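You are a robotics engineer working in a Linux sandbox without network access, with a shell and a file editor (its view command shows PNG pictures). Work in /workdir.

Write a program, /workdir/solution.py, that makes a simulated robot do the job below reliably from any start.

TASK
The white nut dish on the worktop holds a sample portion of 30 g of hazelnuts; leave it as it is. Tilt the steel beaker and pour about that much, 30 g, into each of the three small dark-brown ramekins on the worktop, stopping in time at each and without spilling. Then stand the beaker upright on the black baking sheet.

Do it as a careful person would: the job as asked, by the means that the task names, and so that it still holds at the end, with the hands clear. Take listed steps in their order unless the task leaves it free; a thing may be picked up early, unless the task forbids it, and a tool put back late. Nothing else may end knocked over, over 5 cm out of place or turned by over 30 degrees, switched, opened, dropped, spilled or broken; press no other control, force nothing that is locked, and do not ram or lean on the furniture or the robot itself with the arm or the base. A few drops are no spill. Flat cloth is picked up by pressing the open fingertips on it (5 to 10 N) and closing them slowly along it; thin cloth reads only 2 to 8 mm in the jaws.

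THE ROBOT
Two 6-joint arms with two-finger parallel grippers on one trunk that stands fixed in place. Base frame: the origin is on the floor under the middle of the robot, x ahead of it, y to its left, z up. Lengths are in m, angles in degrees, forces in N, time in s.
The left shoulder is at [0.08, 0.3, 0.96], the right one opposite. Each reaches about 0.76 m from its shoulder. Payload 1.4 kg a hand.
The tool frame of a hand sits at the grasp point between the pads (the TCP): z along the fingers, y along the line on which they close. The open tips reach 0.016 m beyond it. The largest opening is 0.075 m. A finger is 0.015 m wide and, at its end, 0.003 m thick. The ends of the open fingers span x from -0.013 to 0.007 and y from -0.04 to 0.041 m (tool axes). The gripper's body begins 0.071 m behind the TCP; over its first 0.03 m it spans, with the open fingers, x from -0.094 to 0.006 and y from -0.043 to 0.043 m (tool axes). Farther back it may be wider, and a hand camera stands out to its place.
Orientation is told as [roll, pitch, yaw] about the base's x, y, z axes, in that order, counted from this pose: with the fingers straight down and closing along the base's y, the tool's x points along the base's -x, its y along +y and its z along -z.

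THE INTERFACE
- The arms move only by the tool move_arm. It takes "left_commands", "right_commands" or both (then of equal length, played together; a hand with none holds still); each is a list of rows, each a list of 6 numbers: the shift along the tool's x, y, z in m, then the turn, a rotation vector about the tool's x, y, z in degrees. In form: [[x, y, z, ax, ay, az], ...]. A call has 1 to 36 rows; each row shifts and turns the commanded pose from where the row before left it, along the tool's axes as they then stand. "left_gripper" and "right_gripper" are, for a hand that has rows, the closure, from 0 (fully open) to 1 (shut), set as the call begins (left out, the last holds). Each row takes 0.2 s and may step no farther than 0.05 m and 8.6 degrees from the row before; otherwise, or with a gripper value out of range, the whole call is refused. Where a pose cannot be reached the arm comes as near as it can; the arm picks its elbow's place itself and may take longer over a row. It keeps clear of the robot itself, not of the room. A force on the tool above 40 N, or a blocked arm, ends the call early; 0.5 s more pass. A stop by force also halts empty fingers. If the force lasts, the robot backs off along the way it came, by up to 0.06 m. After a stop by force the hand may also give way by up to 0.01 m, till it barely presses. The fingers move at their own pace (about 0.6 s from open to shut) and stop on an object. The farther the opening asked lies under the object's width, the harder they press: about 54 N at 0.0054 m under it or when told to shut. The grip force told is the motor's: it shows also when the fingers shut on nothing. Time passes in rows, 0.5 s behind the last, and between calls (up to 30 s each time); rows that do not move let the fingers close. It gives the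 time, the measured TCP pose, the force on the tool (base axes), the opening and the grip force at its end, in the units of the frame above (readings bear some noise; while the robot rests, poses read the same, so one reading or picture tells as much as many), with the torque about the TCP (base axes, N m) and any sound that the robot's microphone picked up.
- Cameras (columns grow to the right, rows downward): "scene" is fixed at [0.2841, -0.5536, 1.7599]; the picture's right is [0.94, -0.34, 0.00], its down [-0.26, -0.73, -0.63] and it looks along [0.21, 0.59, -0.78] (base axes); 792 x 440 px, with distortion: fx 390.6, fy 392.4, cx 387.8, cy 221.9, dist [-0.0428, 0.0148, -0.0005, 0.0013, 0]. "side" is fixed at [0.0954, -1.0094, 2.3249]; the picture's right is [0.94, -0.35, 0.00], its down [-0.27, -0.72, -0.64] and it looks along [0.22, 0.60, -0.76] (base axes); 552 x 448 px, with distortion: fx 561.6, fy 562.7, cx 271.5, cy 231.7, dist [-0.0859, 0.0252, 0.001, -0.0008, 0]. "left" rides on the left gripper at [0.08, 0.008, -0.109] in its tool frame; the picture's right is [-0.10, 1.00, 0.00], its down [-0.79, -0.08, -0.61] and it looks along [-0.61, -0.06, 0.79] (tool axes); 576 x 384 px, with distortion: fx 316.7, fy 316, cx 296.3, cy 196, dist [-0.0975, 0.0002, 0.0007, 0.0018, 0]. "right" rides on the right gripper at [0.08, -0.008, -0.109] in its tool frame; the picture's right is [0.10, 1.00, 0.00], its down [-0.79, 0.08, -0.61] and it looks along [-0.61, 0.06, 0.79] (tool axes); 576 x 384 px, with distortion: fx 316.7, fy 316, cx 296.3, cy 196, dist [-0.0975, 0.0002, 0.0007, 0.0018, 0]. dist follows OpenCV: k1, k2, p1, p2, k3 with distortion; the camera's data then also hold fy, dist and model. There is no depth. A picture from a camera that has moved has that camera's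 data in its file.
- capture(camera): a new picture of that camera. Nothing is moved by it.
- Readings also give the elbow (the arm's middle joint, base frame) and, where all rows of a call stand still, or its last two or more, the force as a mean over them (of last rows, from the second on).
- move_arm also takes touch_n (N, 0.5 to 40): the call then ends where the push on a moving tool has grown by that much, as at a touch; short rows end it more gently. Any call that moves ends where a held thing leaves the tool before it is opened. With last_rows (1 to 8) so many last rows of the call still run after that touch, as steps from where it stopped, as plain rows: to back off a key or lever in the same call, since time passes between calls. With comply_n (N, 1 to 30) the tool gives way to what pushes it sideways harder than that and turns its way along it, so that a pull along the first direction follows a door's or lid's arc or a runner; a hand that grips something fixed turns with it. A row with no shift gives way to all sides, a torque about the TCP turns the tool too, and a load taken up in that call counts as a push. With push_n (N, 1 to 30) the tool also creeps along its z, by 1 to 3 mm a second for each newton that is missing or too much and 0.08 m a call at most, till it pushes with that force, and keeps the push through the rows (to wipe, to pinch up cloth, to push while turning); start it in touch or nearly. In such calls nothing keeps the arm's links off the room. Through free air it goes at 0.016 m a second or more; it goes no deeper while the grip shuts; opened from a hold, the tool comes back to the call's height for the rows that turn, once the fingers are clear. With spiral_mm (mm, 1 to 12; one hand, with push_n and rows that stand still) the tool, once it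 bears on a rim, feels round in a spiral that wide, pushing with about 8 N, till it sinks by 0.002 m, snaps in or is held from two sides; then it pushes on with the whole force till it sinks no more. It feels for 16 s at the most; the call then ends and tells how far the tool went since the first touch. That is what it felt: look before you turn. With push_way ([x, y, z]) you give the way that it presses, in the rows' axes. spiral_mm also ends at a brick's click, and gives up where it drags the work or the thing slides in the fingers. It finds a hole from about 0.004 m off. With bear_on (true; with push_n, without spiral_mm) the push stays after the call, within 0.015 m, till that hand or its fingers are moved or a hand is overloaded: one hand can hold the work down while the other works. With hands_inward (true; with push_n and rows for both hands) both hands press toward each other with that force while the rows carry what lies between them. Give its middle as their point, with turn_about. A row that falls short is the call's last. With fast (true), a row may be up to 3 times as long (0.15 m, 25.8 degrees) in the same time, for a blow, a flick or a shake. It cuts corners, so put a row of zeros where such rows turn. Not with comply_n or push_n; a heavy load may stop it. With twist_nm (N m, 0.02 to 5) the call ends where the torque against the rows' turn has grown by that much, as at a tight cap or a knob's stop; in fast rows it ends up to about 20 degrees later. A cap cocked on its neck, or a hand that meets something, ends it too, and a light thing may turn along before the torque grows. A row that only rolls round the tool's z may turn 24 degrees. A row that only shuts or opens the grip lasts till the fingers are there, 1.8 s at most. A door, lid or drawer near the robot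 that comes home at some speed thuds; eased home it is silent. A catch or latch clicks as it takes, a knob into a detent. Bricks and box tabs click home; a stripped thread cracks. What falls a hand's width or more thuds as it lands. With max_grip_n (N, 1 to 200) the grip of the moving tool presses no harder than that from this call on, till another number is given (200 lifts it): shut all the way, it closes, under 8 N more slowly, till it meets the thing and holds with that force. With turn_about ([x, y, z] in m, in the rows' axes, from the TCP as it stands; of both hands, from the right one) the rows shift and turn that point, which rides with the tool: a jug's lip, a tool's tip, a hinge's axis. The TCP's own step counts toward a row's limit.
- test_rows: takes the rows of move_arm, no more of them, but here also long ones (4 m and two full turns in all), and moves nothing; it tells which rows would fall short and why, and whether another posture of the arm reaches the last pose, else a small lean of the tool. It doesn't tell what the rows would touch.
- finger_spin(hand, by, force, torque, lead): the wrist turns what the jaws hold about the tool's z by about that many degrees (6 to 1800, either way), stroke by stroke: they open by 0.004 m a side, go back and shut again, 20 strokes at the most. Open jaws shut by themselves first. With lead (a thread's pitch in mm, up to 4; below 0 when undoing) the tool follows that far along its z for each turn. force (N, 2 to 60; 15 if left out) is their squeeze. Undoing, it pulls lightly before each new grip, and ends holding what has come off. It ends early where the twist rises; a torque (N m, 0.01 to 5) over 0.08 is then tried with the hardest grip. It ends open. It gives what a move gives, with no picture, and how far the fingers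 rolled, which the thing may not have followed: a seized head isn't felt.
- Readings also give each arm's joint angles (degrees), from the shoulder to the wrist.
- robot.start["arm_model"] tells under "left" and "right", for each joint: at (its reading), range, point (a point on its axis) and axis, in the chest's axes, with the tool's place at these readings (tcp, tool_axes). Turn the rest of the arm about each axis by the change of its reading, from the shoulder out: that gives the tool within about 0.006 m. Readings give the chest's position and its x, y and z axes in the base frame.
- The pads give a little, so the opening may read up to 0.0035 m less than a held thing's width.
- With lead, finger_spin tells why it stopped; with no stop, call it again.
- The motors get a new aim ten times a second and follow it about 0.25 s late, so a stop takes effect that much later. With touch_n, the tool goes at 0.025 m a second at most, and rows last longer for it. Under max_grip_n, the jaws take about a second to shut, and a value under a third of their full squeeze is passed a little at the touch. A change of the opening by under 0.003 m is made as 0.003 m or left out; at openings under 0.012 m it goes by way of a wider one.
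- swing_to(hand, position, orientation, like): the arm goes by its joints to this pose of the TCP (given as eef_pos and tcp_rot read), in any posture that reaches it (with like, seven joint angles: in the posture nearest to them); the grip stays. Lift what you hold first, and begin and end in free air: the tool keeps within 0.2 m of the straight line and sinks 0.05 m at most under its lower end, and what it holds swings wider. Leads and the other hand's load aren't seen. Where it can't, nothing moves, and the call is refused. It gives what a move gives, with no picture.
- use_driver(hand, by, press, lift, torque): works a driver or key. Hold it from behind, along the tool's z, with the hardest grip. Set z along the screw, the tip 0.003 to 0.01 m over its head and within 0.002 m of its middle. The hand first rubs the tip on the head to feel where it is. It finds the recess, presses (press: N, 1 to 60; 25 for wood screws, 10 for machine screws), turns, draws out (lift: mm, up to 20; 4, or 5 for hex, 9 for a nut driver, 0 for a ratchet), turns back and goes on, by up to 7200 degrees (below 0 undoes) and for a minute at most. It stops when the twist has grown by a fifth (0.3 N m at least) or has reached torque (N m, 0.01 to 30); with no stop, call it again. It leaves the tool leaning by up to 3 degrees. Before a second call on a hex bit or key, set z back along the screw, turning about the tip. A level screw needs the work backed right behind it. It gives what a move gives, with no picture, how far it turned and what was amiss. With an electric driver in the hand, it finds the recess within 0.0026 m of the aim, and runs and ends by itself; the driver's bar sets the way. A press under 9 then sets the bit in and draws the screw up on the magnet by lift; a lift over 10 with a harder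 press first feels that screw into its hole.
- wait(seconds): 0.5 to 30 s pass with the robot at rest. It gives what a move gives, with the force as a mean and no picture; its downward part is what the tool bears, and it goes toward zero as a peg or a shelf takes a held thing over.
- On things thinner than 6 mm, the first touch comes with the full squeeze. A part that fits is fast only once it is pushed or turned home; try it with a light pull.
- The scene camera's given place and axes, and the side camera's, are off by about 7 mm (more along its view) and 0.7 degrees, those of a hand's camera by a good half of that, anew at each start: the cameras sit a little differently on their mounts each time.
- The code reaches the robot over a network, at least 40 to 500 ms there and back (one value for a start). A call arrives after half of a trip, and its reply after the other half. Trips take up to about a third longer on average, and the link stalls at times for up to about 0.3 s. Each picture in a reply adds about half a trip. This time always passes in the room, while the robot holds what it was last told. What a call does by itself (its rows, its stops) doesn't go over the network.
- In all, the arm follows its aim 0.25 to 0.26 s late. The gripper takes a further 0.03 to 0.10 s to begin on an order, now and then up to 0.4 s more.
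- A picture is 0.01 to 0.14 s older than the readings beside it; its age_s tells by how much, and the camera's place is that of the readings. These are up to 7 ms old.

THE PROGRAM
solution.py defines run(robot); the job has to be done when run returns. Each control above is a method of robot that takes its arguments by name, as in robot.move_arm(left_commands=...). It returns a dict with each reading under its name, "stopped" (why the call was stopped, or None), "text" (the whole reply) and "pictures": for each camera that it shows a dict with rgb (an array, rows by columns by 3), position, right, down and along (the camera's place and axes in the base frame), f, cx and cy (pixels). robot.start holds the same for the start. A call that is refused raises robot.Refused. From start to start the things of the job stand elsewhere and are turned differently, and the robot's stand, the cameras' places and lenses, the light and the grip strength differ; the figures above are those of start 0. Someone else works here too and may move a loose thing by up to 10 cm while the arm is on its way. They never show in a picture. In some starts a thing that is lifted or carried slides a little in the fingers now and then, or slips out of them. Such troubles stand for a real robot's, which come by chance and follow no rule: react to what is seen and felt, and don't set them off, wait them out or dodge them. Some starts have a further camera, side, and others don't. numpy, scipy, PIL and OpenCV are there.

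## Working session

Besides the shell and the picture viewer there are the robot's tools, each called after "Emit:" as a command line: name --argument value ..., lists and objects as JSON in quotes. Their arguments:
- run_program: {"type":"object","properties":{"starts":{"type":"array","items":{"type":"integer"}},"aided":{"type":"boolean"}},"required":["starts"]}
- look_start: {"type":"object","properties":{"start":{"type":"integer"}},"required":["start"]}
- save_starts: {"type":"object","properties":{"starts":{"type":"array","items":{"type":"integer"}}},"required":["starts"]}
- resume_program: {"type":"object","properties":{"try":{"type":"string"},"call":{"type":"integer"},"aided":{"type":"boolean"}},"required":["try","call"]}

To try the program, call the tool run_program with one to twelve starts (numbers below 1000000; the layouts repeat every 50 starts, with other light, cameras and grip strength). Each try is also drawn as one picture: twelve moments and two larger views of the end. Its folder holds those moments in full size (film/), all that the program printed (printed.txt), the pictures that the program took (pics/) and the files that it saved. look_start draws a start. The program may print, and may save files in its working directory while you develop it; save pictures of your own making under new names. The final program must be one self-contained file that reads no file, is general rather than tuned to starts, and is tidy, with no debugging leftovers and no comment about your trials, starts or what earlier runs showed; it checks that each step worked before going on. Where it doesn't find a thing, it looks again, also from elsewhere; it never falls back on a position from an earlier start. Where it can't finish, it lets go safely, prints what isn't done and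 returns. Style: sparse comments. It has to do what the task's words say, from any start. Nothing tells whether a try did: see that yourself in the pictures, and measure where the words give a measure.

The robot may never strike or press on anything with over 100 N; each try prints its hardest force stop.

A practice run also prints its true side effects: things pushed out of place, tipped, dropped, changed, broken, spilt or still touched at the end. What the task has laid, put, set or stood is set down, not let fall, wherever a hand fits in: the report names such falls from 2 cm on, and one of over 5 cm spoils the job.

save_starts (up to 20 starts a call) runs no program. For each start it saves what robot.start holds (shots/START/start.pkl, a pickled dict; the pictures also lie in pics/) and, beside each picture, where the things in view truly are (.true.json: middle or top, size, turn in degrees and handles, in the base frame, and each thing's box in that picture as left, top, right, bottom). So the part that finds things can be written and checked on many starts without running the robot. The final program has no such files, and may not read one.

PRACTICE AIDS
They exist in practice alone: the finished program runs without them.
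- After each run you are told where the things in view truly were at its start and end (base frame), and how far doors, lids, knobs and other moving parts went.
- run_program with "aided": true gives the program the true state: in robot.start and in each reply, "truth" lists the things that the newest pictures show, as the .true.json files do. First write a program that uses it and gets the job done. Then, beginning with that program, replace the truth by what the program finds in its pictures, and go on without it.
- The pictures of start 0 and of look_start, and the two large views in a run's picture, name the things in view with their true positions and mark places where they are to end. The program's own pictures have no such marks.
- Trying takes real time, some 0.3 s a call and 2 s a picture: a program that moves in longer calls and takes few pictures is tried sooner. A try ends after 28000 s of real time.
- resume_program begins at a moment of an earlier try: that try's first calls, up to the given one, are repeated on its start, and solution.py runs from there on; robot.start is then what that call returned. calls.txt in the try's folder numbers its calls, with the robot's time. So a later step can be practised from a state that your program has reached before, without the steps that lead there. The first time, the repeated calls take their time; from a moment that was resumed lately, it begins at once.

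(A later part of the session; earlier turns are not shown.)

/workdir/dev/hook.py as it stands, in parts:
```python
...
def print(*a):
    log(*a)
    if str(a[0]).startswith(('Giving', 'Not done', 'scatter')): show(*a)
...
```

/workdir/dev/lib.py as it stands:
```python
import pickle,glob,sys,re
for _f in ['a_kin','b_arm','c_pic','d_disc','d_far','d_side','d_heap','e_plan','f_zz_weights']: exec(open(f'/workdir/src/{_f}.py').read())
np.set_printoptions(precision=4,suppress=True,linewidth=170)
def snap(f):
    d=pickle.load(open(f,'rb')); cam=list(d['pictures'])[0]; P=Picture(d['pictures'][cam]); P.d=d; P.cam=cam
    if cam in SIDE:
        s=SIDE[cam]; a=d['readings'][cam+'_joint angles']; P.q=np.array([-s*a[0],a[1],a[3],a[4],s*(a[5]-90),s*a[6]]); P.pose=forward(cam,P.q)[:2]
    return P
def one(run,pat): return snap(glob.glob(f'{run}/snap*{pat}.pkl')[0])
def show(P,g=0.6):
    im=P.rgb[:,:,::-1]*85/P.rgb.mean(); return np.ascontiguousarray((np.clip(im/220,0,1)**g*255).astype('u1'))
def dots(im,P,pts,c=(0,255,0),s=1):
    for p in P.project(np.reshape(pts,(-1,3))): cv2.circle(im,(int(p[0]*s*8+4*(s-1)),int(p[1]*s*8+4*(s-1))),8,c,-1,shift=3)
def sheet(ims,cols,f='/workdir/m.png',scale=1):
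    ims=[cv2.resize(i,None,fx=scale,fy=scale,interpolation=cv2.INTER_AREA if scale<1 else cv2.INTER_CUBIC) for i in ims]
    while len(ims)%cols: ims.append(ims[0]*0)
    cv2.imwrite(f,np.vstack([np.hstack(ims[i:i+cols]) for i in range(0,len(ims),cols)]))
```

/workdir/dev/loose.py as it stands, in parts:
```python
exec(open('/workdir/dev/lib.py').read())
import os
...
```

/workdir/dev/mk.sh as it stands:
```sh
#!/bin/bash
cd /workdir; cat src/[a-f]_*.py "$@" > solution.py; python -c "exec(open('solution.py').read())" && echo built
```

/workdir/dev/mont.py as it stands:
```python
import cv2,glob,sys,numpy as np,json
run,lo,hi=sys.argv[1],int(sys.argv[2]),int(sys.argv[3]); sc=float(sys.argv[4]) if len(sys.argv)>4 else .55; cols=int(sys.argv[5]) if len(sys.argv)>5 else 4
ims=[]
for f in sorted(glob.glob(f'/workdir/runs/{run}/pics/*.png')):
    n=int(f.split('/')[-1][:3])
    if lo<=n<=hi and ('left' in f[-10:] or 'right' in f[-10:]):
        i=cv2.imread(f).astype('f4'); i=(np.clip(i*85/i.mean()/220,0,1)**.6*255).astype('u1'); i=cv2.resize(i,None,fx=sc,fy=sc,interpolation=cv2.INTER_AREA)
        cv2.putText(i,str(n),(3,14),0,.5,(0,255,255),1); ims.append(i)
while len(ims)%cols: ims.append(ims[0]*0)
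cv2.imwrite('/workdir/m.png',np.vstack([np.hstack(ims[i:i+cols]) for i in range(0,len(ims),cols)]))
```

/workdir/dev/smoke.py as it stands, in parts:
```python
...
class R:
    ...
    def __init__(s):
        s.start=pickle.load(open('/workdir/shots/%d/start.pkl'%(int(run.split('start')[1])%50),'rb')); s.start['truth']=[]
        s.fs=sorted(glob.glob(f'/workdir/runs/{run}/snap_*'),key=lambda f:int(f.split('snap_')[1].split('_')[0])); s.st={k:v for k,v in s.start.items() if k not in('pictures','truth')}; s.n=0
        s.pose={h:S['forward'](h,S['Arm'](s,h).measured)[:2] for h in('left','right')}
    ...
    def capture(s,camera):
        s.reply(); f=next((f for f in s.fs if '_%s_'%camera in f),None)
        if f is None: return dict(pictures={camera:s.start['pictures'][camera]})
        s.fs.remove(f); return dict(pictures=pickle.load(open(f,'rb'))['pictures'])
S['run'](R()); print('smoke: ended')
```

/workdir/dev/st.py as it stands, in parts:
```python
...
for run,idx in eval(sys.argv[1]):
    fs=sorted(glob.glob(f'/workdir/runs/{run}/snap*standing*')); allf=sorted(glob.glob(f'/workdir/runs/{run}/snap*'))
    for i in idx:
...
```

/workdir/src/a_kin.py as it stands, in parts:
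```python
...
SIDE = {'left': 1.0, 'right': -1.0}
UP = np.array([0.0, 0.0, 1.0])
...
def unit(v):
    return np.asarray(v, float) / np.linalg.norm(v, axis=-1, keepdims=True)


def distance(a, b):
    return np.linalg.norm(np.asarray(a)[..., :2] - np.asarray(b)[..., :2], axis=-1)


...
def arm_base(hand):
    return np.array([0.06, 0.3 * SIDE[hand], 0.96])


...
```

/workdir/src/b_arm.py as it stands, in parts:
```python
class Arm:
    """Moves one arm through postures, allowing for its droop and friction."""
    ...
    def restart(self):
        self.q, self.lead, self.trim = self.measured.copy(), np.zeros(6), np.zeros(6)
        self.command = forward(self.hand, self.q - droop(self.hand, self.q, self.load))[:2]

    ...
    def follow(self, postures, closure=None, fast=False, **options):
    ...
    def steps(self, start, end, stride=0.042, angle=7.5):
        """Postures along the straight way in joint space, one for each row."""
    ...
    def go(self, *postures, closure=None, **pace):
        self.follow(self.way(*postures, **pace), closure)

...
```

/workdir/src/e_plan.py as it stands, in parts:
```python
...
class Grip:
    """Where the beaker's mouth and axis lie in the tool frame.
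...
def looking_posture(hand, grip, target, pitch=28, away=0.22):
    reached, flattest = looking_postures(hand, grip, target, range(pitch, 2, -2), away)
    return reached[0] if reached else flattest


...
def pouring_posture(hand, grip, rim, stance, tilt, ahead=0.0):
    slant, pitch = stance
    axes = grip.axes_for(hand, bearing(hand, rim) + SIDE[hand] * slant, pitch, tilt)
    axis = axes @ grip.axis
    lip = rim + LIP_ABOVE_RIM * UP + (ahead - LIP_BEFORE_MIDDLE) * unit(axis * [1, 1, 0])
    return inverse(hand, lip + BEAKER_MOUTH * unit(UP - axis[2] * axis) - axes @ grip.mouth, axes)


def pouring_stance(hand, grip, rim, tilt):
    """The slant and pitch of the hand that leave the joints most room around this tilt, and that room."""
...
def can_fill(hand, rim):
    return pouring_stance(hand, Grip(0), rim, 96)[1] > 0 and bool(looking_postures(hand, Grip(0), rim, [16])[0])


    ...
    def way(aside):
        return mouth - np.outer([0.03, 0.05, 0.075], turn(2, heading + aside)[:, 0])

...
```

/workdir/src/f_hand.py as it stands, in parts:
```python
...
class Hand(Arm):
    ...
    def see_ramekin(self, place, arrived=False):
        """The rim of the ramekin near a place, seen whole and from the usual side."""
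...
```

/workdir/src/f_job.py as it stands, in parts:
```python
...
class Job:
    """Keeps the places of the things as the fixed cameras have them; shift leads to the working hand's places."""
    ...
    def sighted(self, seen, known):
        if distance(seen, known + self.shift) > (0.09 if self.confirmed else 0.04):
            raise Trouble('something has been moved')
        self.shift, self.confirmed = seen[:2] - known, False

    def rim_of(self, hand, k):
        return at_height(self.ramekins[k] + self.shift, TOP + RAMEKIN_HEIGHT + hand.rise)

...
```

View /workdir/m.png

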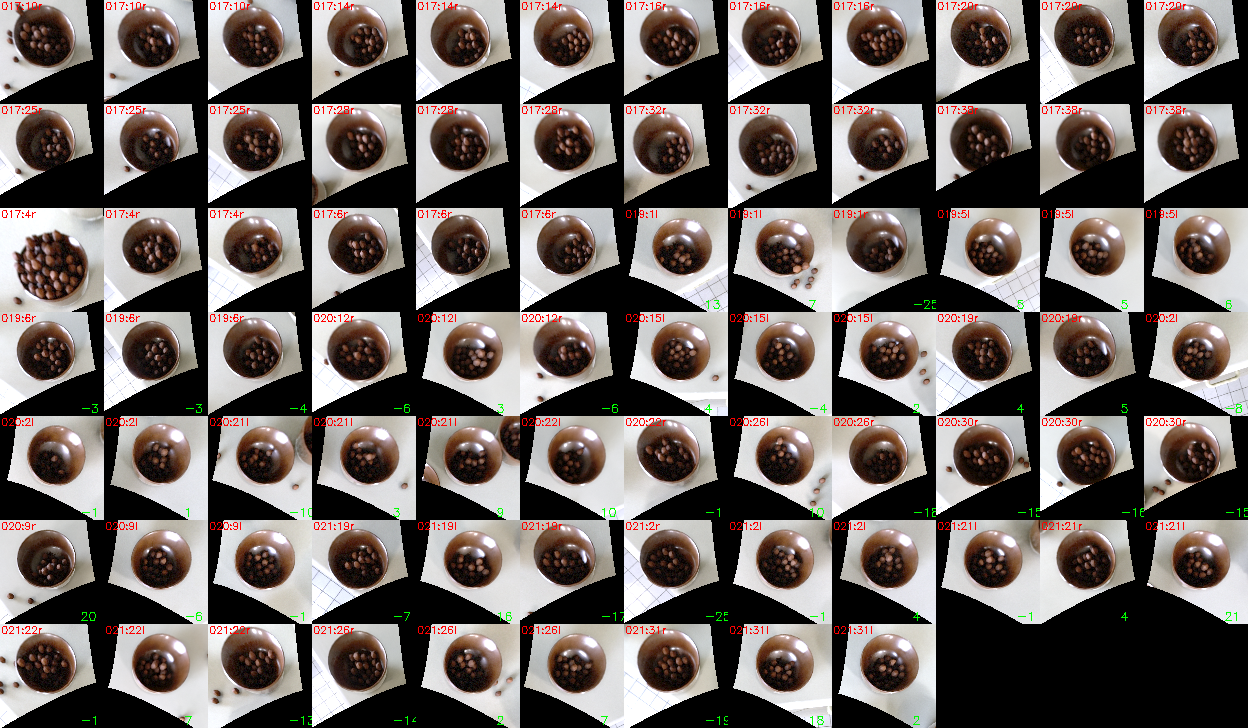

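```bash
cd /workdir; cat > dev/seq2.py <<'E'
exec(open('/workdir/dev/lib.py').read())
ims=[]; N=int(sys.argv[1])
for a in sys.argv[2:]:
    run,k=a.split(':'); fs=[f for f in sorted(glob.glob(f'/workdir/runs/{run}/snap*')) if re.search(r'_(left|right)_%s_t'%k,f)]
    u={}
    for f in fs: u[snap(f).d['call']]=f
    cs=sorted(u); fs=[u[c] for i,c in enumerate(cs) if i==0 or c-cs[i-1]>1][-N:]; row=[]
    for f in fs:
        P=snap(f); i=show(P,.5); i=i[:,::-1] if P.cam=='left' else i; i=np.ascontiguousarray(i[20:350,300:576]); cv2.putText(i,f.split('_')[-1][:-4],(3,16),0,.6,(0,0,255),2); row.append(i)
    ims+=row+[row[0]*0]*(N-len(row))
sheet(ims,N,scale=1280/276/N)
E
python dev/seq2.py 8 019_start1:1 020_start26:0 020_start15:2 020_start9:0 017_start10:0 021_start26:1
```

```text
Traceback (most recent call last):
  File "/workdir/dev/seq2.py", line 10, in <module>
    ims+=row+[row[0]*0]*(N-len(row))
              ~~~^^^
IndexError: list index out of range
```

View /workdir/m.png

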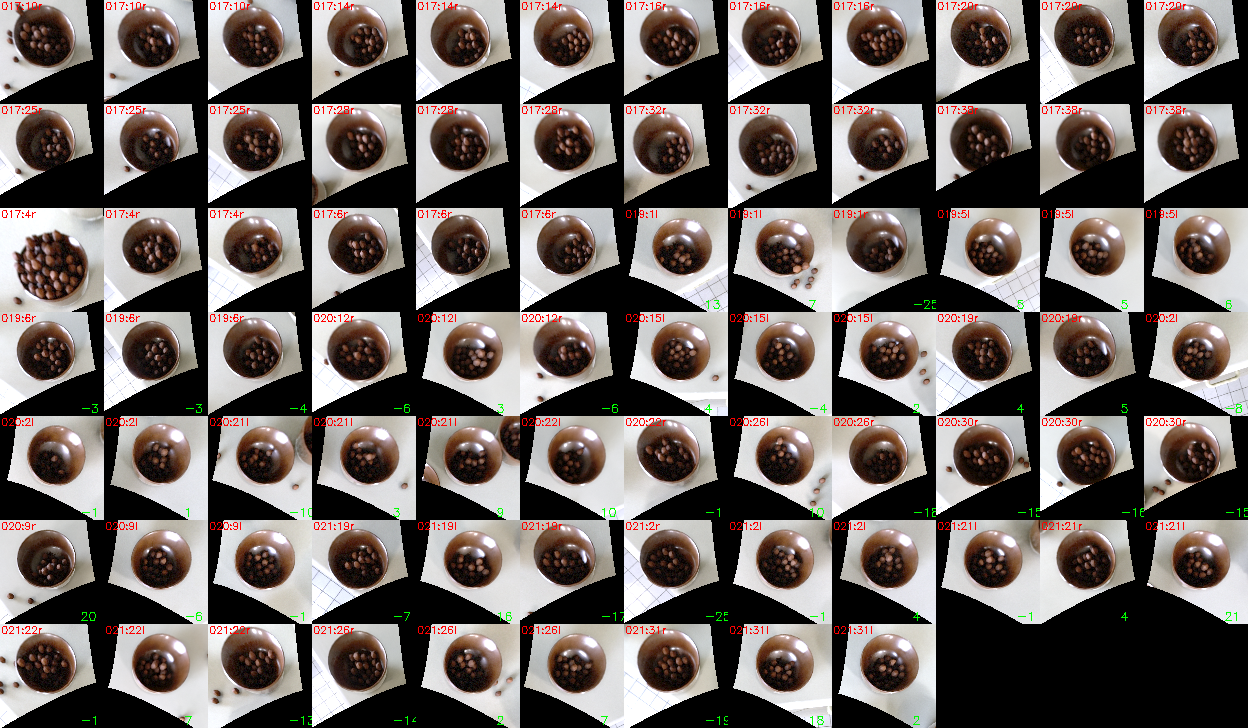

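```bash
cd /workdir; sed -i "s/    ims+=row+/    if row: ims+=row+/" dev/seq2.py; for r in 019_start1 020_start26 020_start15 020_start9 021_start26; do echo $r $(ls runs/$r | grep -o '_\(left\|right\)_[0-9]_t' | uniq -c | tr -d '\n'); done; python dev/seq2.py 8 019_start1:1 020_start26:1 020_start15:2 020_start9:0 017_start10:0 021_start26:1
```

```text
019_start1 17 _right_2_t 15 _left_0_t 13 _left_1_t
020_start26 19 _left_1_t 4 _left_2_t 204 _right_2_t
020_start15 15 _left_2_t 10 _left_1_t 11 _left_0_t
020_start9 15 _right_0_t 4 _right_1_t 13 _left_1_t 19 _left_2_t
021_start26 19 _left_1_t 11 _left_2_t 18 _right_0_t
```

View /workdir/m.png

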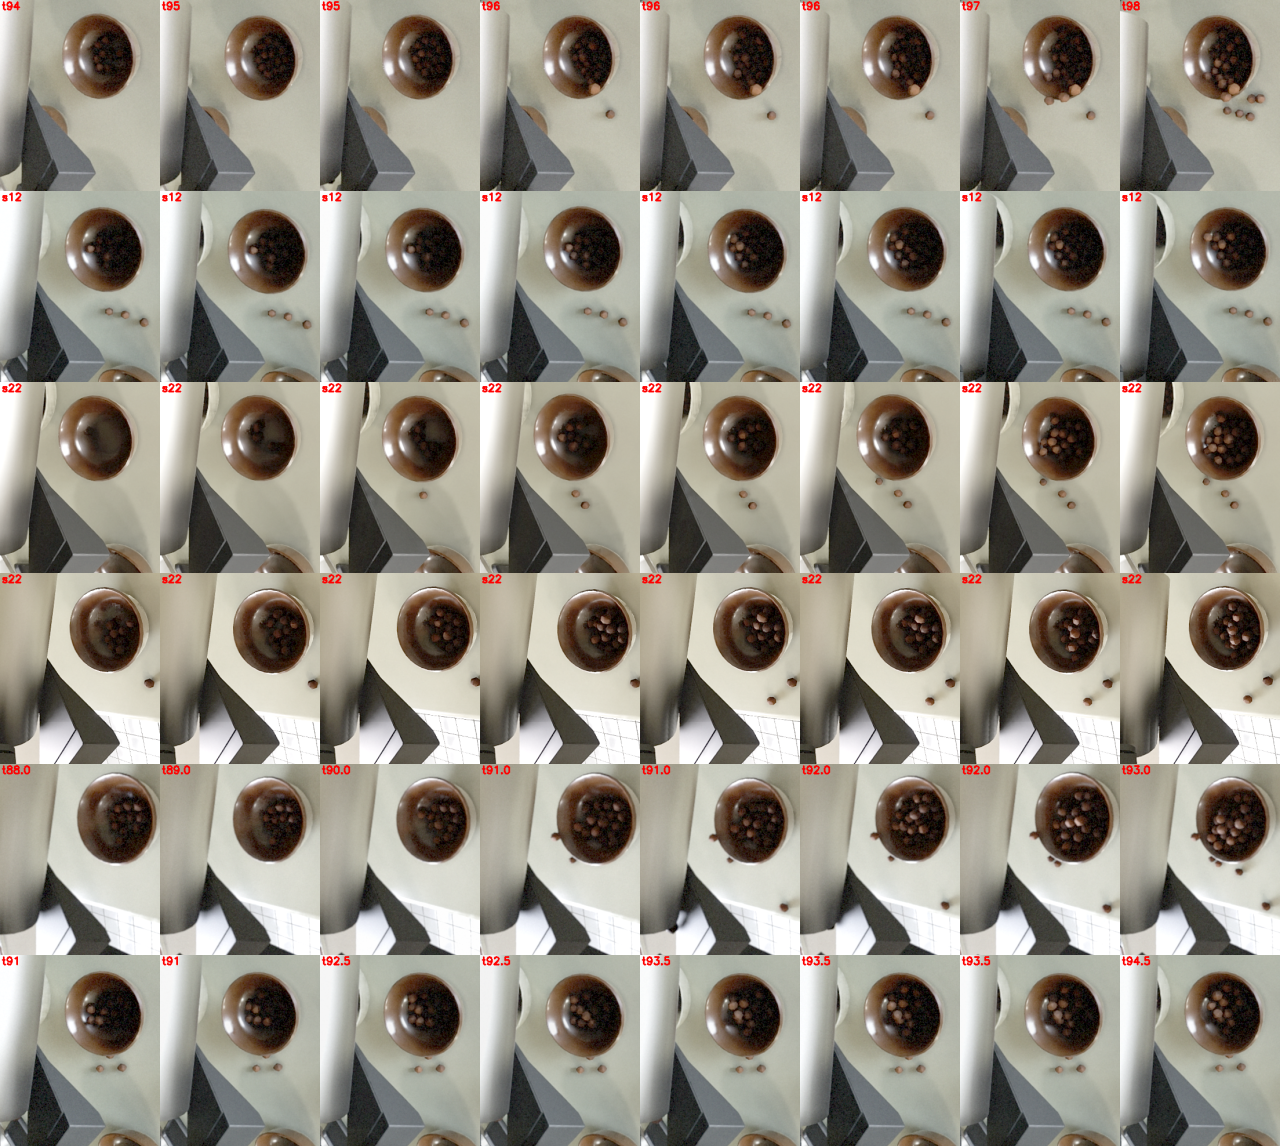

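```bash
cd /workdir; cat > dev/t1.py <<'E'
exec(open('/workdir/dev/lib.py').read())
f=[f for f in sorted(glob.glob('/workdir/runs/019_start1/snap*')) if '_left_1_t' in f][-1]
P=snap(f); print([t for t in P.d['truth'] if t['name']=='steel beaker'])
print(open('/workdir/runs/021_start26/log.txt').read()[:1500])
E
python dev/t1.py
```

```text
[{'name': 'steel beaker', 'centre': [0.636, 0.246, 1.091], 'size': [0.072, 0.072, 0.125], 'yaw': 148.0, 'tilt': 72, 'foot_top_z': [1.035, 1.146]}]
far c4 [[445,263],[632,219],[502,82]] [631,36] [620,-275]
grasp left c18 [627,33,1051] [-9,5,3] stretch 0.00 rise 0.009 o69.0 d36 sw-0 ahead 2
lift c20 load 0.35 o69.0 d36 sw-0
fill 1 l c54 :1 83:1 85:1 87:2 89:4 91:10 15 15 92.5:19 18 93.5:21 25 26 94.5:28 o62.9 d45 sw7
fill 2 l c76 :1 94.5:2 96.5:9 11 98:15 19 20 99:21 100:21 101:29 o61.5 d59 sw14
put left c85 [470,-105,1054] [-2,-2,4] o61.5 d59 sw14
grasp right c98 [484,-92,1042] [0,-4,7] stretch 0.00 rise 0.004 o68.0 d42 sw0 ahead 1
   !! 99 stopped in row 6 (right hand): the held thing left the tool; the commanded pose is now the measured one
Looking again: the right arm was stopped: stopped in row 6 (right hand): the held thing left the tool; the commanded pose is now the measured one.
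far c106 [[445,263],[629,216],[502,82]] [485,-102] [620,-275]
grasp right c121 [488,-91,1041] [-1,-1,7] stretch 0.00 rise 0.003 o68.0 d42 sw0 ahead 0
lift c123 load 0.21 o68.0 d42 sw-0
fill 0 r c154 :0 93:0 95:3 11 12 96.5:16 19 21 26 26 97.5:26 98.5:30 o62.6 d44 sw4
put right c165 [618,-272,1048] [4,1,3] o62.6 d44 sw4
Estimated portions: 30 g, 28 g, 29 g
```

```bash
cd /workdir; cat > dev/x2.py <<'E'
def BEFORE(spy):
    def fill(self, hand, k):
        rim = hand.see_ramekin(self.rim_of(hand, k)); self.sighted(rim.place, self.ramekins[k])
        if hand is self.right and not can_fill(hand.hand, rim.place): self.too_far.add(k); return
        stance, room = pouring_stance(hand.hand, hand.grip, rim.place, 90)
        q = pouring_posture(hand.hand, hand.grip, rim.place + .004 * UP, stance, 74)
        hand.follow(hand.steps(hand.q, q) + [q] * 2, fast=True); spy.tag = 'aim%d' % k
        T = spy.capture(camera='scene')['truth']; p, A = hand.pose; ax = A @ hand.grip.axis; way = unit(ax * [1, 1, 0]); fw = -SIDE[hand.hand] * np.cross(way, UP)
        b = [t for t in T if t['name'] == 'steel beaker']; R = [np.array(t['centre']) for t in (T + spy.start['truth']) if t['name'] == 'ramekin']; r = min(R, key=lambda c: distance(c, self.ramekins[k])) + .02 * UP
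        def lip(mid, a): return mid + .0625 * a + .036 * unit(a[2] * a - UP)
        F = np.array([fw, way, UP]); mine = F @ (lip(p + A @ hand.grip.mouth - .0625 * ax, ax) - rim.place)
        if b:
            t = np.radians(b[0]['tilt']); true = F @ (lip(np.array(b[0]['centre']), way * np.sin(t) + UP * np.cos(t)) - r)
            show(hand.hand[0], k, 'd %.0f' % (1000 * distance(r, arm_base(hand.hand))), stance, 'room %.0f' % room, 'mine', (1000 * mine).round(), 'true', (1000 * true).round(), 'tilt %.0f/%d' % (np.degrees(np.arccos(ax[2])), b[0]['tilt']), 'grip', (1000 * hand.grip.mouth[::2]).round(), 'sw %.0f' % hand.grip.swing)
        hand.go(looking_posture(hand.hand, hand.grip, rim.place)); self.grams[k] = 30
    Job.fill = fill
    def finish(self, hand): self.on_sheet = True
    step = Job.step
    Job.step = lambda self: step(self) if self.unfilled else finish(self, None)
E
dev/mk.sh dev/hook.py dev/w1.py dev/x2.py; sed -i "s/return dict(pictures=pickle.load(open(f,'rb'))\['pictures'\])/d=pickle.load(open(f,'rb')); return dict(pictures=d['pictures'],truth=d.get('truth') or [])/; s/return dict(pictures={camera:s.start\['pictures'\]\[camera\]})/return dict(pictures={camera:s.start['pictures'][camera]},truth=s.t)/; s/s.start\['truth'\]=\[\]/s.t=s.start['truth']=pickle.load(open(sorted(glob.glob(f'\/workdir\/runs\/{run}\/snap_*'))[0],'rb')).get('truth') or []/" dev/smoke.py;  timeout 500 python -u dev/smoke.py 021_start19 40 2>&1 | tail -5
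```

```text
built
<string>:50: RuntimeWarning: invalid value encountered in divide
r 0 d 561 (15, 10) room 18 mine [ -0. -13.  33.] true [nan nan nan] tilt 74/0 grip [-31. -14.] sw -2
smoke: enough
```

Emit:
run_program --starts '[26,1,33,36,30]' --aided true

```text
start 26: the program ran to its end; ended at 311 s after 205 calls; force stops 0; side effects: steel beaker tipped; steel beaker was dropped, not set down; something was spilt; picture: runs/027_start26/film.png
truly, at the start (base frame, m): steel beaker middle [0.625, 0.042, 0.983], turned 164.0 degrees; ramekin middle [0.495, 0.083, 0.941], turned 91.0 degrees; ramekin middle [0.438, 0.267, 0.941], turned -144.0 degrees; ramekin middle [0.624, 0.22, 0.941], turned 111.0 degrees; small baking sheet middle [0.612, -0.269, 0.93], turned -172.0 degrees; bowl cupboard drawer middle [0.599, 0.35, 0.792], slid to 0.0 (shut 0.0, open 0.41); food box cupboard drawer middle [0.6, -0.165, 0.793], slid to 0.0 (shut 0.0, open 0.41)
truly, at the end (base frame, m): steel beaker middle [0.587, 0.128, 0.971], turned 113.0 degrees; ramekin middle [0.492, 0.081, 0.941], turned 91.0 degrees; ramekin middle [0.438, 0.267, 0.941], turned -144.0 degrees; ramekin middle [0.622, 0.222, 0.941], turned 107.0 degrees; small baking sheet middle [0.612, -0.269, 0.93], turned -172.0 degrees; bowl cupboard drawer middle [0.599, 0.35, 0.792], slid to 0.0 (shut 0.0, open 0.41)
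truly, parts that move: bowl cupboard drawer slides from 0 (shut) to 410 (open) mm: 0 at the start, 0 to 0 on the way, 0 at the end; food box cupboard drawer slides from 0 (shut) to 410 (open) mm: 0 at the start, 0 to 0 on the way, 0 at the end; switch turns from 0 (shut) to 14 (open) degrees: 0 at the start, 0 to 0 on the way, 0 at the end; lid turns from 0 (shut) to 82 (open) degrees: -0 at the start, -0 to -0 on the way, -0 at the end; lid turns from 0 (shut) to 82 (open) degrees: -0 at the start, -0 to -0 on the way, -0 at the end
Giving up: the job makes no headway.
Not done: 3 of the ramekins lack their portion.
Not done: the beaker is not known to stand on the baking sheet.
L c205 t311 real 811

start 1: the program ran to its end; ended at 78 s after 57 calls; force stops 0; side effects: steel beaker tipped; steel beaker is still touched; picture: runs/027_start1/film.png
truly, at the start (base frame, m): steel beaker middle [0.709, -0.105, 0.983], turned 147.0 degrees; ramekin middle [0.484, 0.067, 0.941], turned 107.0 degrees; ramekin middle [0.643, 0.257, 0.941], turned -47.0 degrees; ramekin middle [0.674, 0.101, 0.941], turned 160.0 degrees; small baking sheet middle [0.611, -0.32, 0.93], turned 88.0 degrees; bowl cupboard drawer middle [0.649, 0.3, 0.792], slid to 0.0 (shut 0.0, open 0.41); food box cupboard drawer middle [0.65, -0.215, 0.793], slid to 0.0 (shut 0.0, open 0.41)
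truly, at the end (base frame, m): steel beaker middle [0.642, 0.27, 1.081], turned 161.0 degrees; ramekin middle [0.484, 0.067, 0.941], turned 107.0 degrees; ramekin middle [0.643, 0.257, 0.941], turned -47.0 degrees; ramekin middle [0.674, 0.101, 0.941], turned 160.0 degrees; small baking sheet middle [0.611, -0.32, 0.93], turned 88.0 degrees; nut dish middle [0.81, 0.13, 0.943], turned 0.0 degrees; bowl cupboard drawer middle [0.649, 0.3, 0.792], slid to 0.0 (shut 0.0, open 0.41); lid middle [0.977, 0.31, 1.138], turned to -0.0 degrees (shut 0.0, open 82.0); glass kettle middle [0.981, 0.285, 1.039], turned -78.0 degrees; kettle base middle [0.975, 0.315, 0.929], turned -78.0 degrees; switch middle [0.997, 0.21, 0.954], turned to 0.0 degrees (shut 0.0, open 14.0); tomato middle [0.973, 0.003, 0.944], turned 0.0 degrees
truly, parts that move: bowl cupboard drawer slides from 0 (shut) to 410 (open) mm: 0 at the start, 0 to 0 on the way, 0 at the end; food box cupboard drawer slides from 0 (shut) to 410 (open) mm: 0 at the start, 0 to 0 on the way, 0 at the end; switch turns from 0 (shut) to 14 (open) degrees: 0 at the start, 0 to 0 on the way, 0 at the end; lid turns from 0 (shut) to 82 (open) degrees: -0 at the start, -0 to -0 on the way, -0 at the end
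r 2 d 733 (15, 10) room -1 mine [-13. -10.  21.] true [ -5. -14.  23.] tilt 73/72 grip [-32. -22.] sw -0
r 0 d 561 (15, 10) room 18 mine [ -1. -10.  27.] true [  9. -14.  32.] tilt 73/72 grip [-30. -24.] sw 0
l 1 d 585 (15, 10) room 17 mine [ -0. -11.  29.] true [ -6. -12.  33.] tilt 74/73 grip [-45.  -9.] sw -5
R L c57 t78 real 245

start 33: the program ran to its end; ended at 43 s after 33 calls; force stops 0; side effects: steel beaker tipped; steel beaker is still touched; picture: runs/027_start33/film.png
truly, at the start (base frame, m): steel beaker middle [0.708, -0.161, 0.983], turned -134.0 degrees; ramekin middle [0.492, -0.127, 0.941], turned -144.0 degrees; ramekin middle [0.498, 0.122, 0.941], turned -66.0 degrees; ramekin middle [0.667, -0.037, 0.941], turned 10.0 degrees; small baking sheet middle [0.567, -0.355, 0.929], turned -159.0 degrees; front right hob knob middle [0.441, 0.61, 0.805], turned to -0.0 degrees (shut 0.0, open 240.0); food box cupboard drawer middle [0.65, -0.315, 0.793], slid to 0.0 (shut 0.0, open 0.41); bowl cupboard drawer middle [0.649, 0.2, 0.792], slid to 0.0 (shut 0.0, open 0.41); back right hob knob middle [0.441, 0.685, 0.805], turned to -0.0 degrees (shut 0.0, open 240.0)
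truly, at the end (base frame, m): steel beaker middle [0.503, -0.153, 1.088], turned -126.0 degrees; ramekin middle [0.492, -0.127, 0.941], turned -144.0 degrees; ramekin middle [0.498, 0.122, 0.941], turned -66.0 degrees; ramekin middle [0.667, -0.037, 0.941], turned 10.0 degrees; small baking sheet middle [0.567, -0.355, 0.929], turned -159.0 degrees; nut dish middle [0.81, 0.03, 0.943], turned 0.0 degrees; food box cupboard drawer middle [0.65, -0.315, 0.793], slid to 0.0 (shut 0.0, open 0.41); front right hob knob middle [0.441, 0.61, 0.805], turned to -0.0 degrees (shut 0.0, open 240.0); back right hob knob middle [0.441, 0.685, 0.805], turned to -0.0 degrees (shut 0.0, open 240.0)
truly, parts that move: front right hob knob turns from 0 (shut) to 240 (open) degrees: -0 at the start, -0 to -0 on the way, -0 at the end; food box cupboard drawer slides from 0 (shut) to 410 (open) mm: 0 at the start, 0 to 0 on the way, 0 at the end; bowl cupboard drawer slides from 0 (shut) to 410 (open) mm: 0 at the start, 0 to 0 on the way, 0 at the end; back right hob knob turns from 0 (shut) to 240 (open) degrees: -0 at the start, -0 to -0 on the way, -0 at the end; switch turns from 0 (shut) to 14 (open) degrees: 0 at the start, 0 to 0 on the way, 0 at the end; lid turns from 0 (shut) to 82 (open) degrees: -0 at the start, -0 to -0 on the way, -0 at the end
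r 2 d 662 (15, 10) room 17 mine [ -2. -10.  28.] true [ 2. -9. 27.] tilt 74/74 grip [-36. -14.] sw -4
r 1 d 608 (15, 10) room 17 mine [ -1. -10.  24.] true [  3. -10.  26.] tilt 74/74 grip [-35. -15.] sw -4
r 0 d 465 (15, 10) room 18 mine [  2. -10.  32.] true [  8. -10.  31.] tilt 74/74 grip [-34. -16.] sw -4
R c33 t43 real 142

start 36: the program ran to its end; ended at 93 s after 61 calls; force stops 0; side effects: steel beaker tipped; steel beaker is still touched; picture: runs/027_start36/film.png
truly, at the start (base frame, m): steel beaker middle [0.725, -0.059, 0.983], turned -136.0 degrees; ramekin middle [0.551, 0.067, 0.941], turned -151.0 degrees; ramekin middle [0.481, 0.27, 0.941], turned 106.0 degrees; ramekin middle [0.678, 0.152, 0.941], turned -175.0 degrees; small baking sheet middle [0.563, -0.31, 0.93], turned -102.0 degrees; bowl cupboard drawer middle [0.649, 0.3, 0.792], slid to 0.0 (shut 0.0, open 0.41); food box cupboard drawer middle [0.65, -0.215, 0.793], slid to 0.0 (shut 0.0, open 0.41)
truly, at the end (base frame, m): steel beaker middle [0.678, 0.169, 1.074], turned 173.0 degrees; ramekin middle [0.551, 0.067, 0.941], turned -151.0 degrees; ramekin middle [0.481, 0.273, 0.941], turned 105.0 degrees; ramekin middle [0.678, 0.152, 0.941], turned -175.0 degrees; small baking sheet middle [0.563, -0.31, 0.93], turned -102.0 degrees; nut dish middle [0.81, 0.13, 0.943], turned 0.0 degrees; bowl cupboard drawer middle [0.649, 0.3, 0.792], slid to 0.0 (shut 0.0, open 0.41); lid middle [0.977, 0.31, 1.138], turned to -0.0 degrees (shut 0.0, open 82.0); glass kettle middle [0.981, 0.285, 1.039], turned -78.0 degrees; switch middle [0.997, 0.21, 0.954], turned to 0.0 degrees (shut 0.0, open 14.0); tomato middle [0.973, 0.003, 0.944],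 turned 0.0 degrees; kettle base middle [0.975, 0.315, 0.929], turned -78.0 degrees; kettle base cord middle [1.077, 0.098, 0.959]; sticky note middle [0.69, 0.015, 1.505], turned -90.0 degrees
truly, parts that move: bowl cupboard drawer slides from 0 (shut) to 410 (open) mm: 0 at the start, 0 to 0 on the way, 0 at the end; food box cupboard drawer slides from 0 (shut) to 410 (open) mm: 0 at the start, 0 to 0 on the way, 0 at the end; switch turns from 0 (shut) to 14 (open) degrees: 0 at the start, 0 to 0 on the way, 0 at the end; lid turns from 0 (shut) to 82 (open) degrees: -0 at the start, -0 to -0 on the way, -0 at the end
r 0 d 709 (15, 10) room 14 mine [ -1. -11.  26.] true [ 7.  1. 15.] tilt 74/78 grip [-31. -16.] sw -3
r 1 d 613 (15, 10) room 18 mine [ -1. -12.  29.] true [-1. -4. 27.] tilt 74/78 grip [-32. -15.] sw -3
l 2 d 635 (15, 10) room 17 mine [ -1. -12.  31.] true [ -6. -12.  35.] tilt 74/70 grip [-44. -12.] sw -4
R L c61 t93 real 279

start 30: the program ran to its end; ended at 43 s after 31 calls; force stops 0; side effects: steel beaker tipped; steel beaker is still touched; picture: runs/027_start30/film.png
truly, at the start (base frame, m): steel beaker middle [0.723, -0.094, 0.983], turned -24.0 degrees; ramekin middle [0.492, 0.006, 0.941], turned -154.0 degrees; ramekin middle [0.533, 0.161, 0.941], turned -98.0 degrees; ramekin middle [0.653, 0.09, 0.941], turned -179.0 degrees; small baking sheet middle [0.646, -0.305, 0.93], turned -172.0 degrees; bowl cupboard drawer middle [0.649, 0.3, 0.792], slid to 0.0 (shut 0.0, open 0.41); food box cupboard drawer middle [0.65, -0.215, 0.793], slid to 0.0 (shut 0.0, open 0.41)
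truly, at the end (base frame, m): steel beaker middle [0.513, -0.014, 1.092], turned 47.0 degrees; ramekin middle [0.492, 0.006, 0.941], turned -154.0 degrees; ramekin middle [0.533, 0.161, 0.941], turned -98.0 degrees; ramekin middle [0.653, 0.09, 0.941], turned -179.0 degrees; small baking sheet middle [0.646, -0.305, 0.93], turned -172.0 degrees; nut dish middle [0.81, 0.13, 0.943], turned 0.0 degrees; food box cupboard drawer middle [0.65, -0.215, 0.793], slid to 0.0 (shut 0.0, open 0.41)
truly, parts that move: bowl cupboard drawer slides from 0 (shut) to 410 (open) mm: 0 at the start, 0 to 0 on the way, 0 at the end; food box cupboard drawer slides from 0 (shut) to 410 (open) mm: 0 at the start, 0 to 0 on the way, 0 at the end; switch turns from 0 (shut) to 14 (open) degrees: 0 at the start, 0 to 0 on the way, 0 at the end; lid turns from 0 (shut) to 82 (open) degrees: -0 at the start, -0 to -0 on the way, -0 at the end
r 2 d 710 (15, 10) room 12 mine [ -0. -12.  51.] true [  7. -12.  53.] tilt 74/73 grip [-32. -14.] sw -1
r 0 d 660 (15, 10) room 17 mine [  2. -12.  48.] true [14. -8. 44.] tilt 74/73 grip [-32. -15.] sw -2
r 1 d 529 (15, 10) room 18 mine [  2. -11.  44.] true [ 10. -13.  46.] tilt 74/73 grip [-31. -15.] sw -2
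R c31 t43 real 138
```

```bash
cd /workdir; head -12 runs/027_start26/log.txt | cut -c1-160; python dev/mont.py 027_start26 0 40 .5 4
```

```text
far c4 [[445,263],[632,219],[500,80]] [631,36] [620,-275]
grasp left c17 [627,33,1051] [-9,5,3] stretch 0.00 rise 0.009 o69.0 d37 sw-0 ahead 1
lift c19 load 0.33 o69.0 d37 sw-0
   !! 20 stopped in row 11 (left hand): the held thing left the tool; the commanded pose is now the measured one
Looking again: the left arm was stopped: stopped in row 11 (left hand): the held thing left the tool; the commanded pose is now the measured one.
far c27 [[445,264],[628,218],[499,79]] [722,236] [620,-275]
Looking again: the beaker is not where it was seen.
far c38 [[445,264],[628,218],[499,77]] [722,236] [620,-275]
Looking again: the beaker is not in front of the fingers.
far c57 [[445,264],[628,218],[499,77]] [722,236] [620,-275]
Looking again: the beaker is not in front of the fingers.
far c71 [[445,264],[628,218],[499,77]] [722,236] [620,-275]
```

View /workdir/m.png

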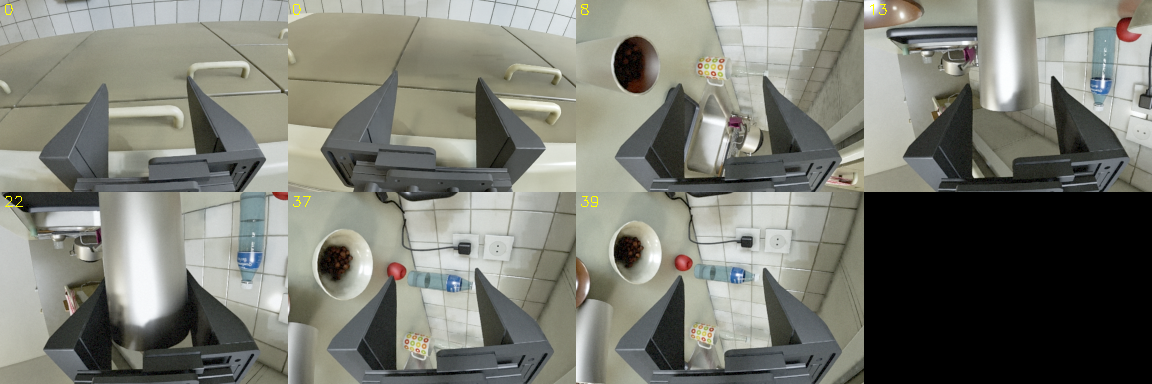

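```bash
cd /workdir; sed -n '15,22p' runs/027_start26/calls.txt | tr '\n' ';'; cat > dev/x3.py <<'E'
def run(robot):
    robot.start.setdefault('pictures', {})
    A = Arm(robot, 'left'); A.load = .33; A.restart(); last = {}
    take = A.take
    A.take = lambda r: (last.update(r), take(r))
    path = A.way(looking_posture('left', Grip(0), np.array([.628, .216, .97])))
    try:
        for k in range(0, len(path), 2):
            A.follow(path[k:k + 2]); show(k + 2, 'o %.1f F %.0f' % (1000 * A.opening, last['left_grip_force']), end=' | ')
        for k in range(3):
            A.follow([A.q] * 5); show('o %.1f F %.0f' % (1000 * A.opening, last['left_grip_force']), end=' | ')
    except Trouble as t: show(t, 'o %.1f' % (1000 * A.opening))
E
dev/mk.sh dev/hook.py dev/x3.py; grep -h "^grasp" runs/02[01]_*/log.txt runs/02[457]_*/log.txt | awk '{print $10,$11}' | sort | tr '\n' ';'
```

```text
15 21.7 s move_arm;16 23.0 s move_arm;17 24.7 s move_arm;18 26.6 s move_arm;19 26.8 s capture;20 30.8 s move_arm;21 32.0 s wait;22 33.9 s move_arm;built
o62.9 d46;o63.1 d41;o63.3 d41;o63.3 d42;o63.5 d41;o63.7 d42;o63.8 d41;o63.9 d41;o64.2 d40;o64.2 d41;o64.3 d35;o64.4 d38;o64.4 d43;o64.5 d41;o64.8 d30;o64.8 d34;o64.8 d39;o64.8 d40;o65.1 d36;o65.3 d26;o65.3 d31;o65.3 d33;o65.3 d38;o65.5 d27;o65.5 d37;o65.7 d42;o66.0 d33;o66.2 d41;o66.6 d12;o67.1 d14;o67.2 d12;o67.3 d38;o67.5 d39;o67.5 d42;o67.6 d41;o67.8 d28;o67.8 d30;o67.8 d41;o68.0 d41;o68.0 d42;o68.0 d42;o68.1 d9;o68.2 d35;o68.2 d36;o68.3 d10;o68.3 d42;o68.5 d12;o68.5 d18;o68.5 d19;o68.5 d40;o68.8 d39;o68.9 d7;o69.0 d36;o69.0 d36;o69.0 d37;o69.1 d42;o69.2 d31;o69.2 d42;o70.1 d16;o70.6 d14;o70.8 d12;o70.9 d9;o71.0 d13;
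```

Emit:
resume_program --try "027_start26" --call 18 --aided true

```text
start 26: the program ran to its end; ended at 39 s after 9 calls; force stops 0; side effects: steel beaker tipped; steel beaker is still touched; picture: runs/028_start26/film.png
truly, at the start (base frame, m): steel beaker middle [0.625, 0.042, 0.983], turned 164.0 degrees; ramekin middle [0.495, 0.083, 0.941], turned 91.0 degrees; ramekin middle [0.438, 0.267, 0.941], turned -144.0 degrees; ramekin middle [0.624, 0.22, 0.941], turned 111.0 degrees; small baking sheet middle [0.612, -0.269, 0.93], turned -172.0 degrees; bowl cupboard drawer middle [0.599, 0.35, 0.792], slid to 0.0 (shut 0.0, open 0.41); food box cupboard drawer middle [0.6, -0.165, 0.793], slid to 0.0 (shut 0.0, open 0.41)
truly, at the end (base frame, m): steel beaker middle [0.668, 0.236, 1.025], turned 131.0 degrees; ramekin middle [0.495, 0.083, 0.941], turned 91.0 degrees; ramekin middle [0.438, 0.267, 0.941], turned -144.0 degrees; ramekin middle [0.624, 0.22, 0.941], turned 111.0 degrees; small baking sheet middle [0.612, -0.269, 0.93], turned -172.0 degrees; nut dish middle [0.767, 0.182, 0.943], turned -3.0 degrees; bowl cupboard drawer middle [0.599, 0.35, 0.792], slid to 0.0 (shut 0.0, open 0.41); glass kettle middle [0.931, 0.335, 1.039], turned -78.0 degrees; lid middle [0.927, 0.36, 1.138], turned to -0.0 degrees (shut 0.0, open 82.0); switch middle [0.947, 0.26, 0.954], turned to 0.0 degrees (shut 0.0, open 14.0); tomato middle [0.923, 0.053, 0.944], turned 0.0 degrees; kettle base middle [0.925, 0.365, 0.929], turned -78.0 degrees; kettle base cord middle [1.027, 0.148, 0.959]
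truly, parts that move: bowl cupboard drawer slides from 0 (shut) to 410 (open) mm: 0 at the start, 0 to 0 on the way, 0 at the end; food box cupboard drawer slides from 0 (shut) to 410 (open) mm: 0 at the start, 0 to 0 on the way, 0 at the end; switch turns from 0 (shut) to 14 (open) degrees: 0 at the start, 0 to 0 on the way, 0 at the end; lid turns from 0 (shut) to 82 (open) degrees: -0 at the start, -0 to -0 on the way, -0 at the end
2 o 68.7 F 50 | 4 o 68.7 F 50 | 6 o 68.7 F 50 | 8 o 67.7 F 53 | 10 o 67.7 F 53 | 12 o 67.7 F 53 | o 67.7 F 53 | o 67.7 F 53 | o 67.7 F 53 |
```

```bash
cd /workdir; ls runs/028_start26/film runs/028_start26/pics | tr '\n' ' '; python - <<'E'
import cv2,glob,numpy as np
fs=sorted(glob.glob('runs/028_start26/film/*'))[-8:]
ims=[cv2.resize(cv2.imread(f)[40:240,220:433],None,fx=1.5,fy=1.5,interpolation=cv2.INTER_CUBIC) for f in fs]
for i,f in zip(ims,fs): cv2.putText(i,f.split('/')[-1],(3,14),0,.5,(0,0,255),1)
ims=[(255*(i/255.)**.7).astype('u1') for i in ims]
while len(ims)%4: ims.append(ims[0]*0)
cv2.imwrite('m.png',np.vstack([np.hstack(ims[k:k+4]) for k in range(0,len(ims),4)]))
E
```

```text
runs/028_start26/film: 00_0s.png 01_7s.png 02_7s.png 03_15s.png 04_21s.png 05_21s.png 06_27s.png 07_27s.png 08_32s.png 09_37s.png 10_37s.png 11_39s.png ls: cannot access 'runs/028_start26/pics': No such file or directory
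```

View /workdir/m.png

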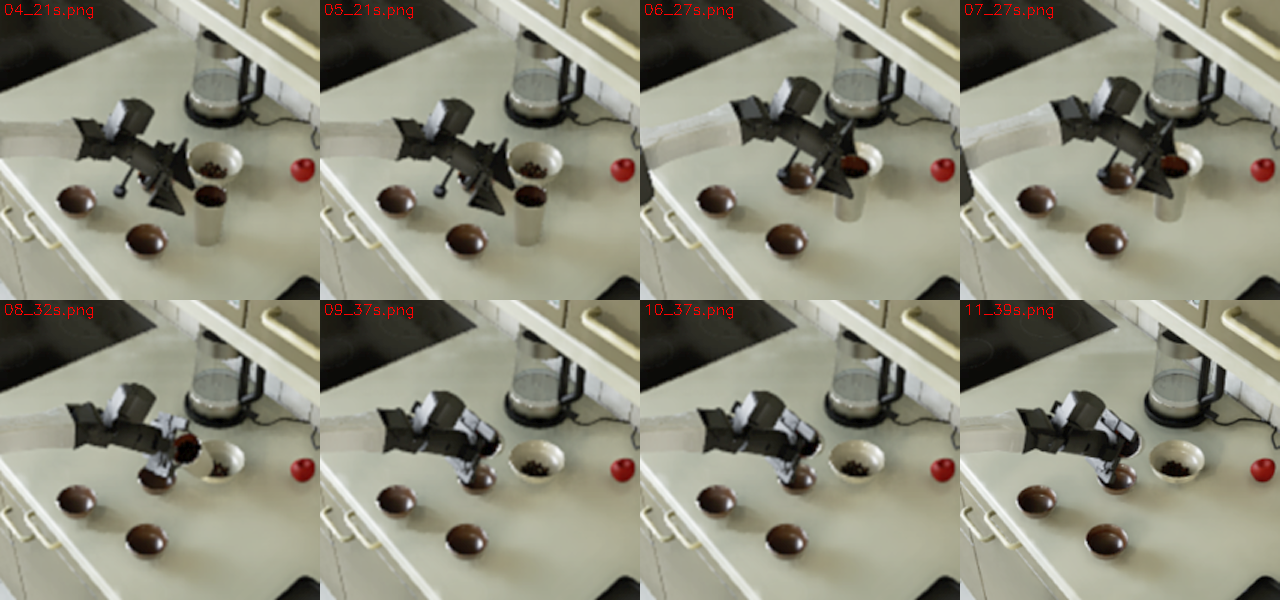

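```bash
cd /workdir; cat > dev/t2.py <<'E'
exec(open('/workdir/dev/lib.py').read())
rows=[]
for f in sorted(glob.glob('/workdir/runs/0[12][0-9]_*/snap*_lift.pkl')):
    P=snap(f); b=[t for t in P.d.get('truth') or [] if t['name']=='steel beaker']; g=P.d.get('grip')
    if not b or g is None or g[0]@g[1]<.024: continue
    p,A=P.pose; hd=np.degrees(np.arctan2(A[1,2],A[0,2])); r=P.d['readings']
    rows.append((1000*r[P.cam+'_opening'],r[P.cam+'_grip_force'],(b[0]['yaw']-hd)%180,1000*g[0]@g[1],1000*(g[0]@[g[1][2],0,-g[1][0]]),b[0].get('tilt',0),int(f.split('start')[1].split('/')[0]),P.cam=='left'))
R=np.array(rows); print(len(R))
for n in range(4,34,2):
    a=np.radians(R[:,2]*n); X=np.c_[np.ones(len(R)),np.cos(a),np.sin(a),R[:,3]]; c=np.linalg.lstsq(X,R[:,0],rcond=None)[0]; print(n,'%.2f'%(R[:,0]-X@c).std(),end=' | ')
print(); np.set_printoptions(precision=1); print(R[R[:,0].argsort()][::2])
E
python dev/t2.py
```

```text
41
4 1.93 | 6 1.90 | 8 0.71 | 10 1.96 | 12 1.98 | 14 2.00 | 16 1.95 | 18 1.97 | 20 1.96 | 22 1.95 | 24 1.98 | 26 1.84 | 28 1.99 | 30 1.97 | 32 1.84 | 
[[ 62.9  57.3 109.8  45.9   0.3   2.   68.    1. ]
 [ 63.3  57.1  68.1  41.    0.6   2.    2.    1. ]
 [ 63.7  51.   67.3  42.3  -0.1   2.   22.    0. ]
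 [ 63.9  58.8  23.5  40.9   1.5   1.   31.    1. ]
 [ 64.2  57.1 109.5  36.2   0.7   2.   18.    1. ]
 [ 64.2  53.7 166.7  41.4   1.4   2.   21.    1. ]
 [ 64.3  54.1 158.9  35.3  -0.5   3.  113.    0. ]
 [ 64.7  56.4  63.   39.8   1.4   1.   19.    0. ]
 [ 65.3  55.6  18.6  37.7  -0.6   2.   65.    0. ]
 [ 65.5  56.7  14.   36.9   1.7   1.    2.    0. ]
 [ 65.8  54.4 165.6  33.2  -0.8   2.   63.    1. ]
 [ 66.2  52.6  58.5  40.5  -0.5   1.   19.    0. ]
 [ 66.6  58.4  31.2  39.3  -0.3   1.   31.    1. ]
 [ 67.5  50.9 129.3  42.4   1.    1.   22.    0. ]
 [ 67.8  53.5  36.6  29.9   3.2   1.   13.    1. ]
 [ 68.   53.3 131.   42.    0.4   1.   26.    0. ]
 [ 68.2  55.8  48.7  35.4   3.    1.   55.    0. ]
 [ 68.5  56.8  96.6  39.5   0.7   2.   68.    1. ]
 [ 69.   50.5  40.7  37.4  -1.3   2.   26.    1. ]
 [ 69.1  51.4   1.6  42.1   0.9   0.   22.    1. ]
 [ 70.3   0.2 125.7  31.2   5.3   0.   21.    0. ]]
```

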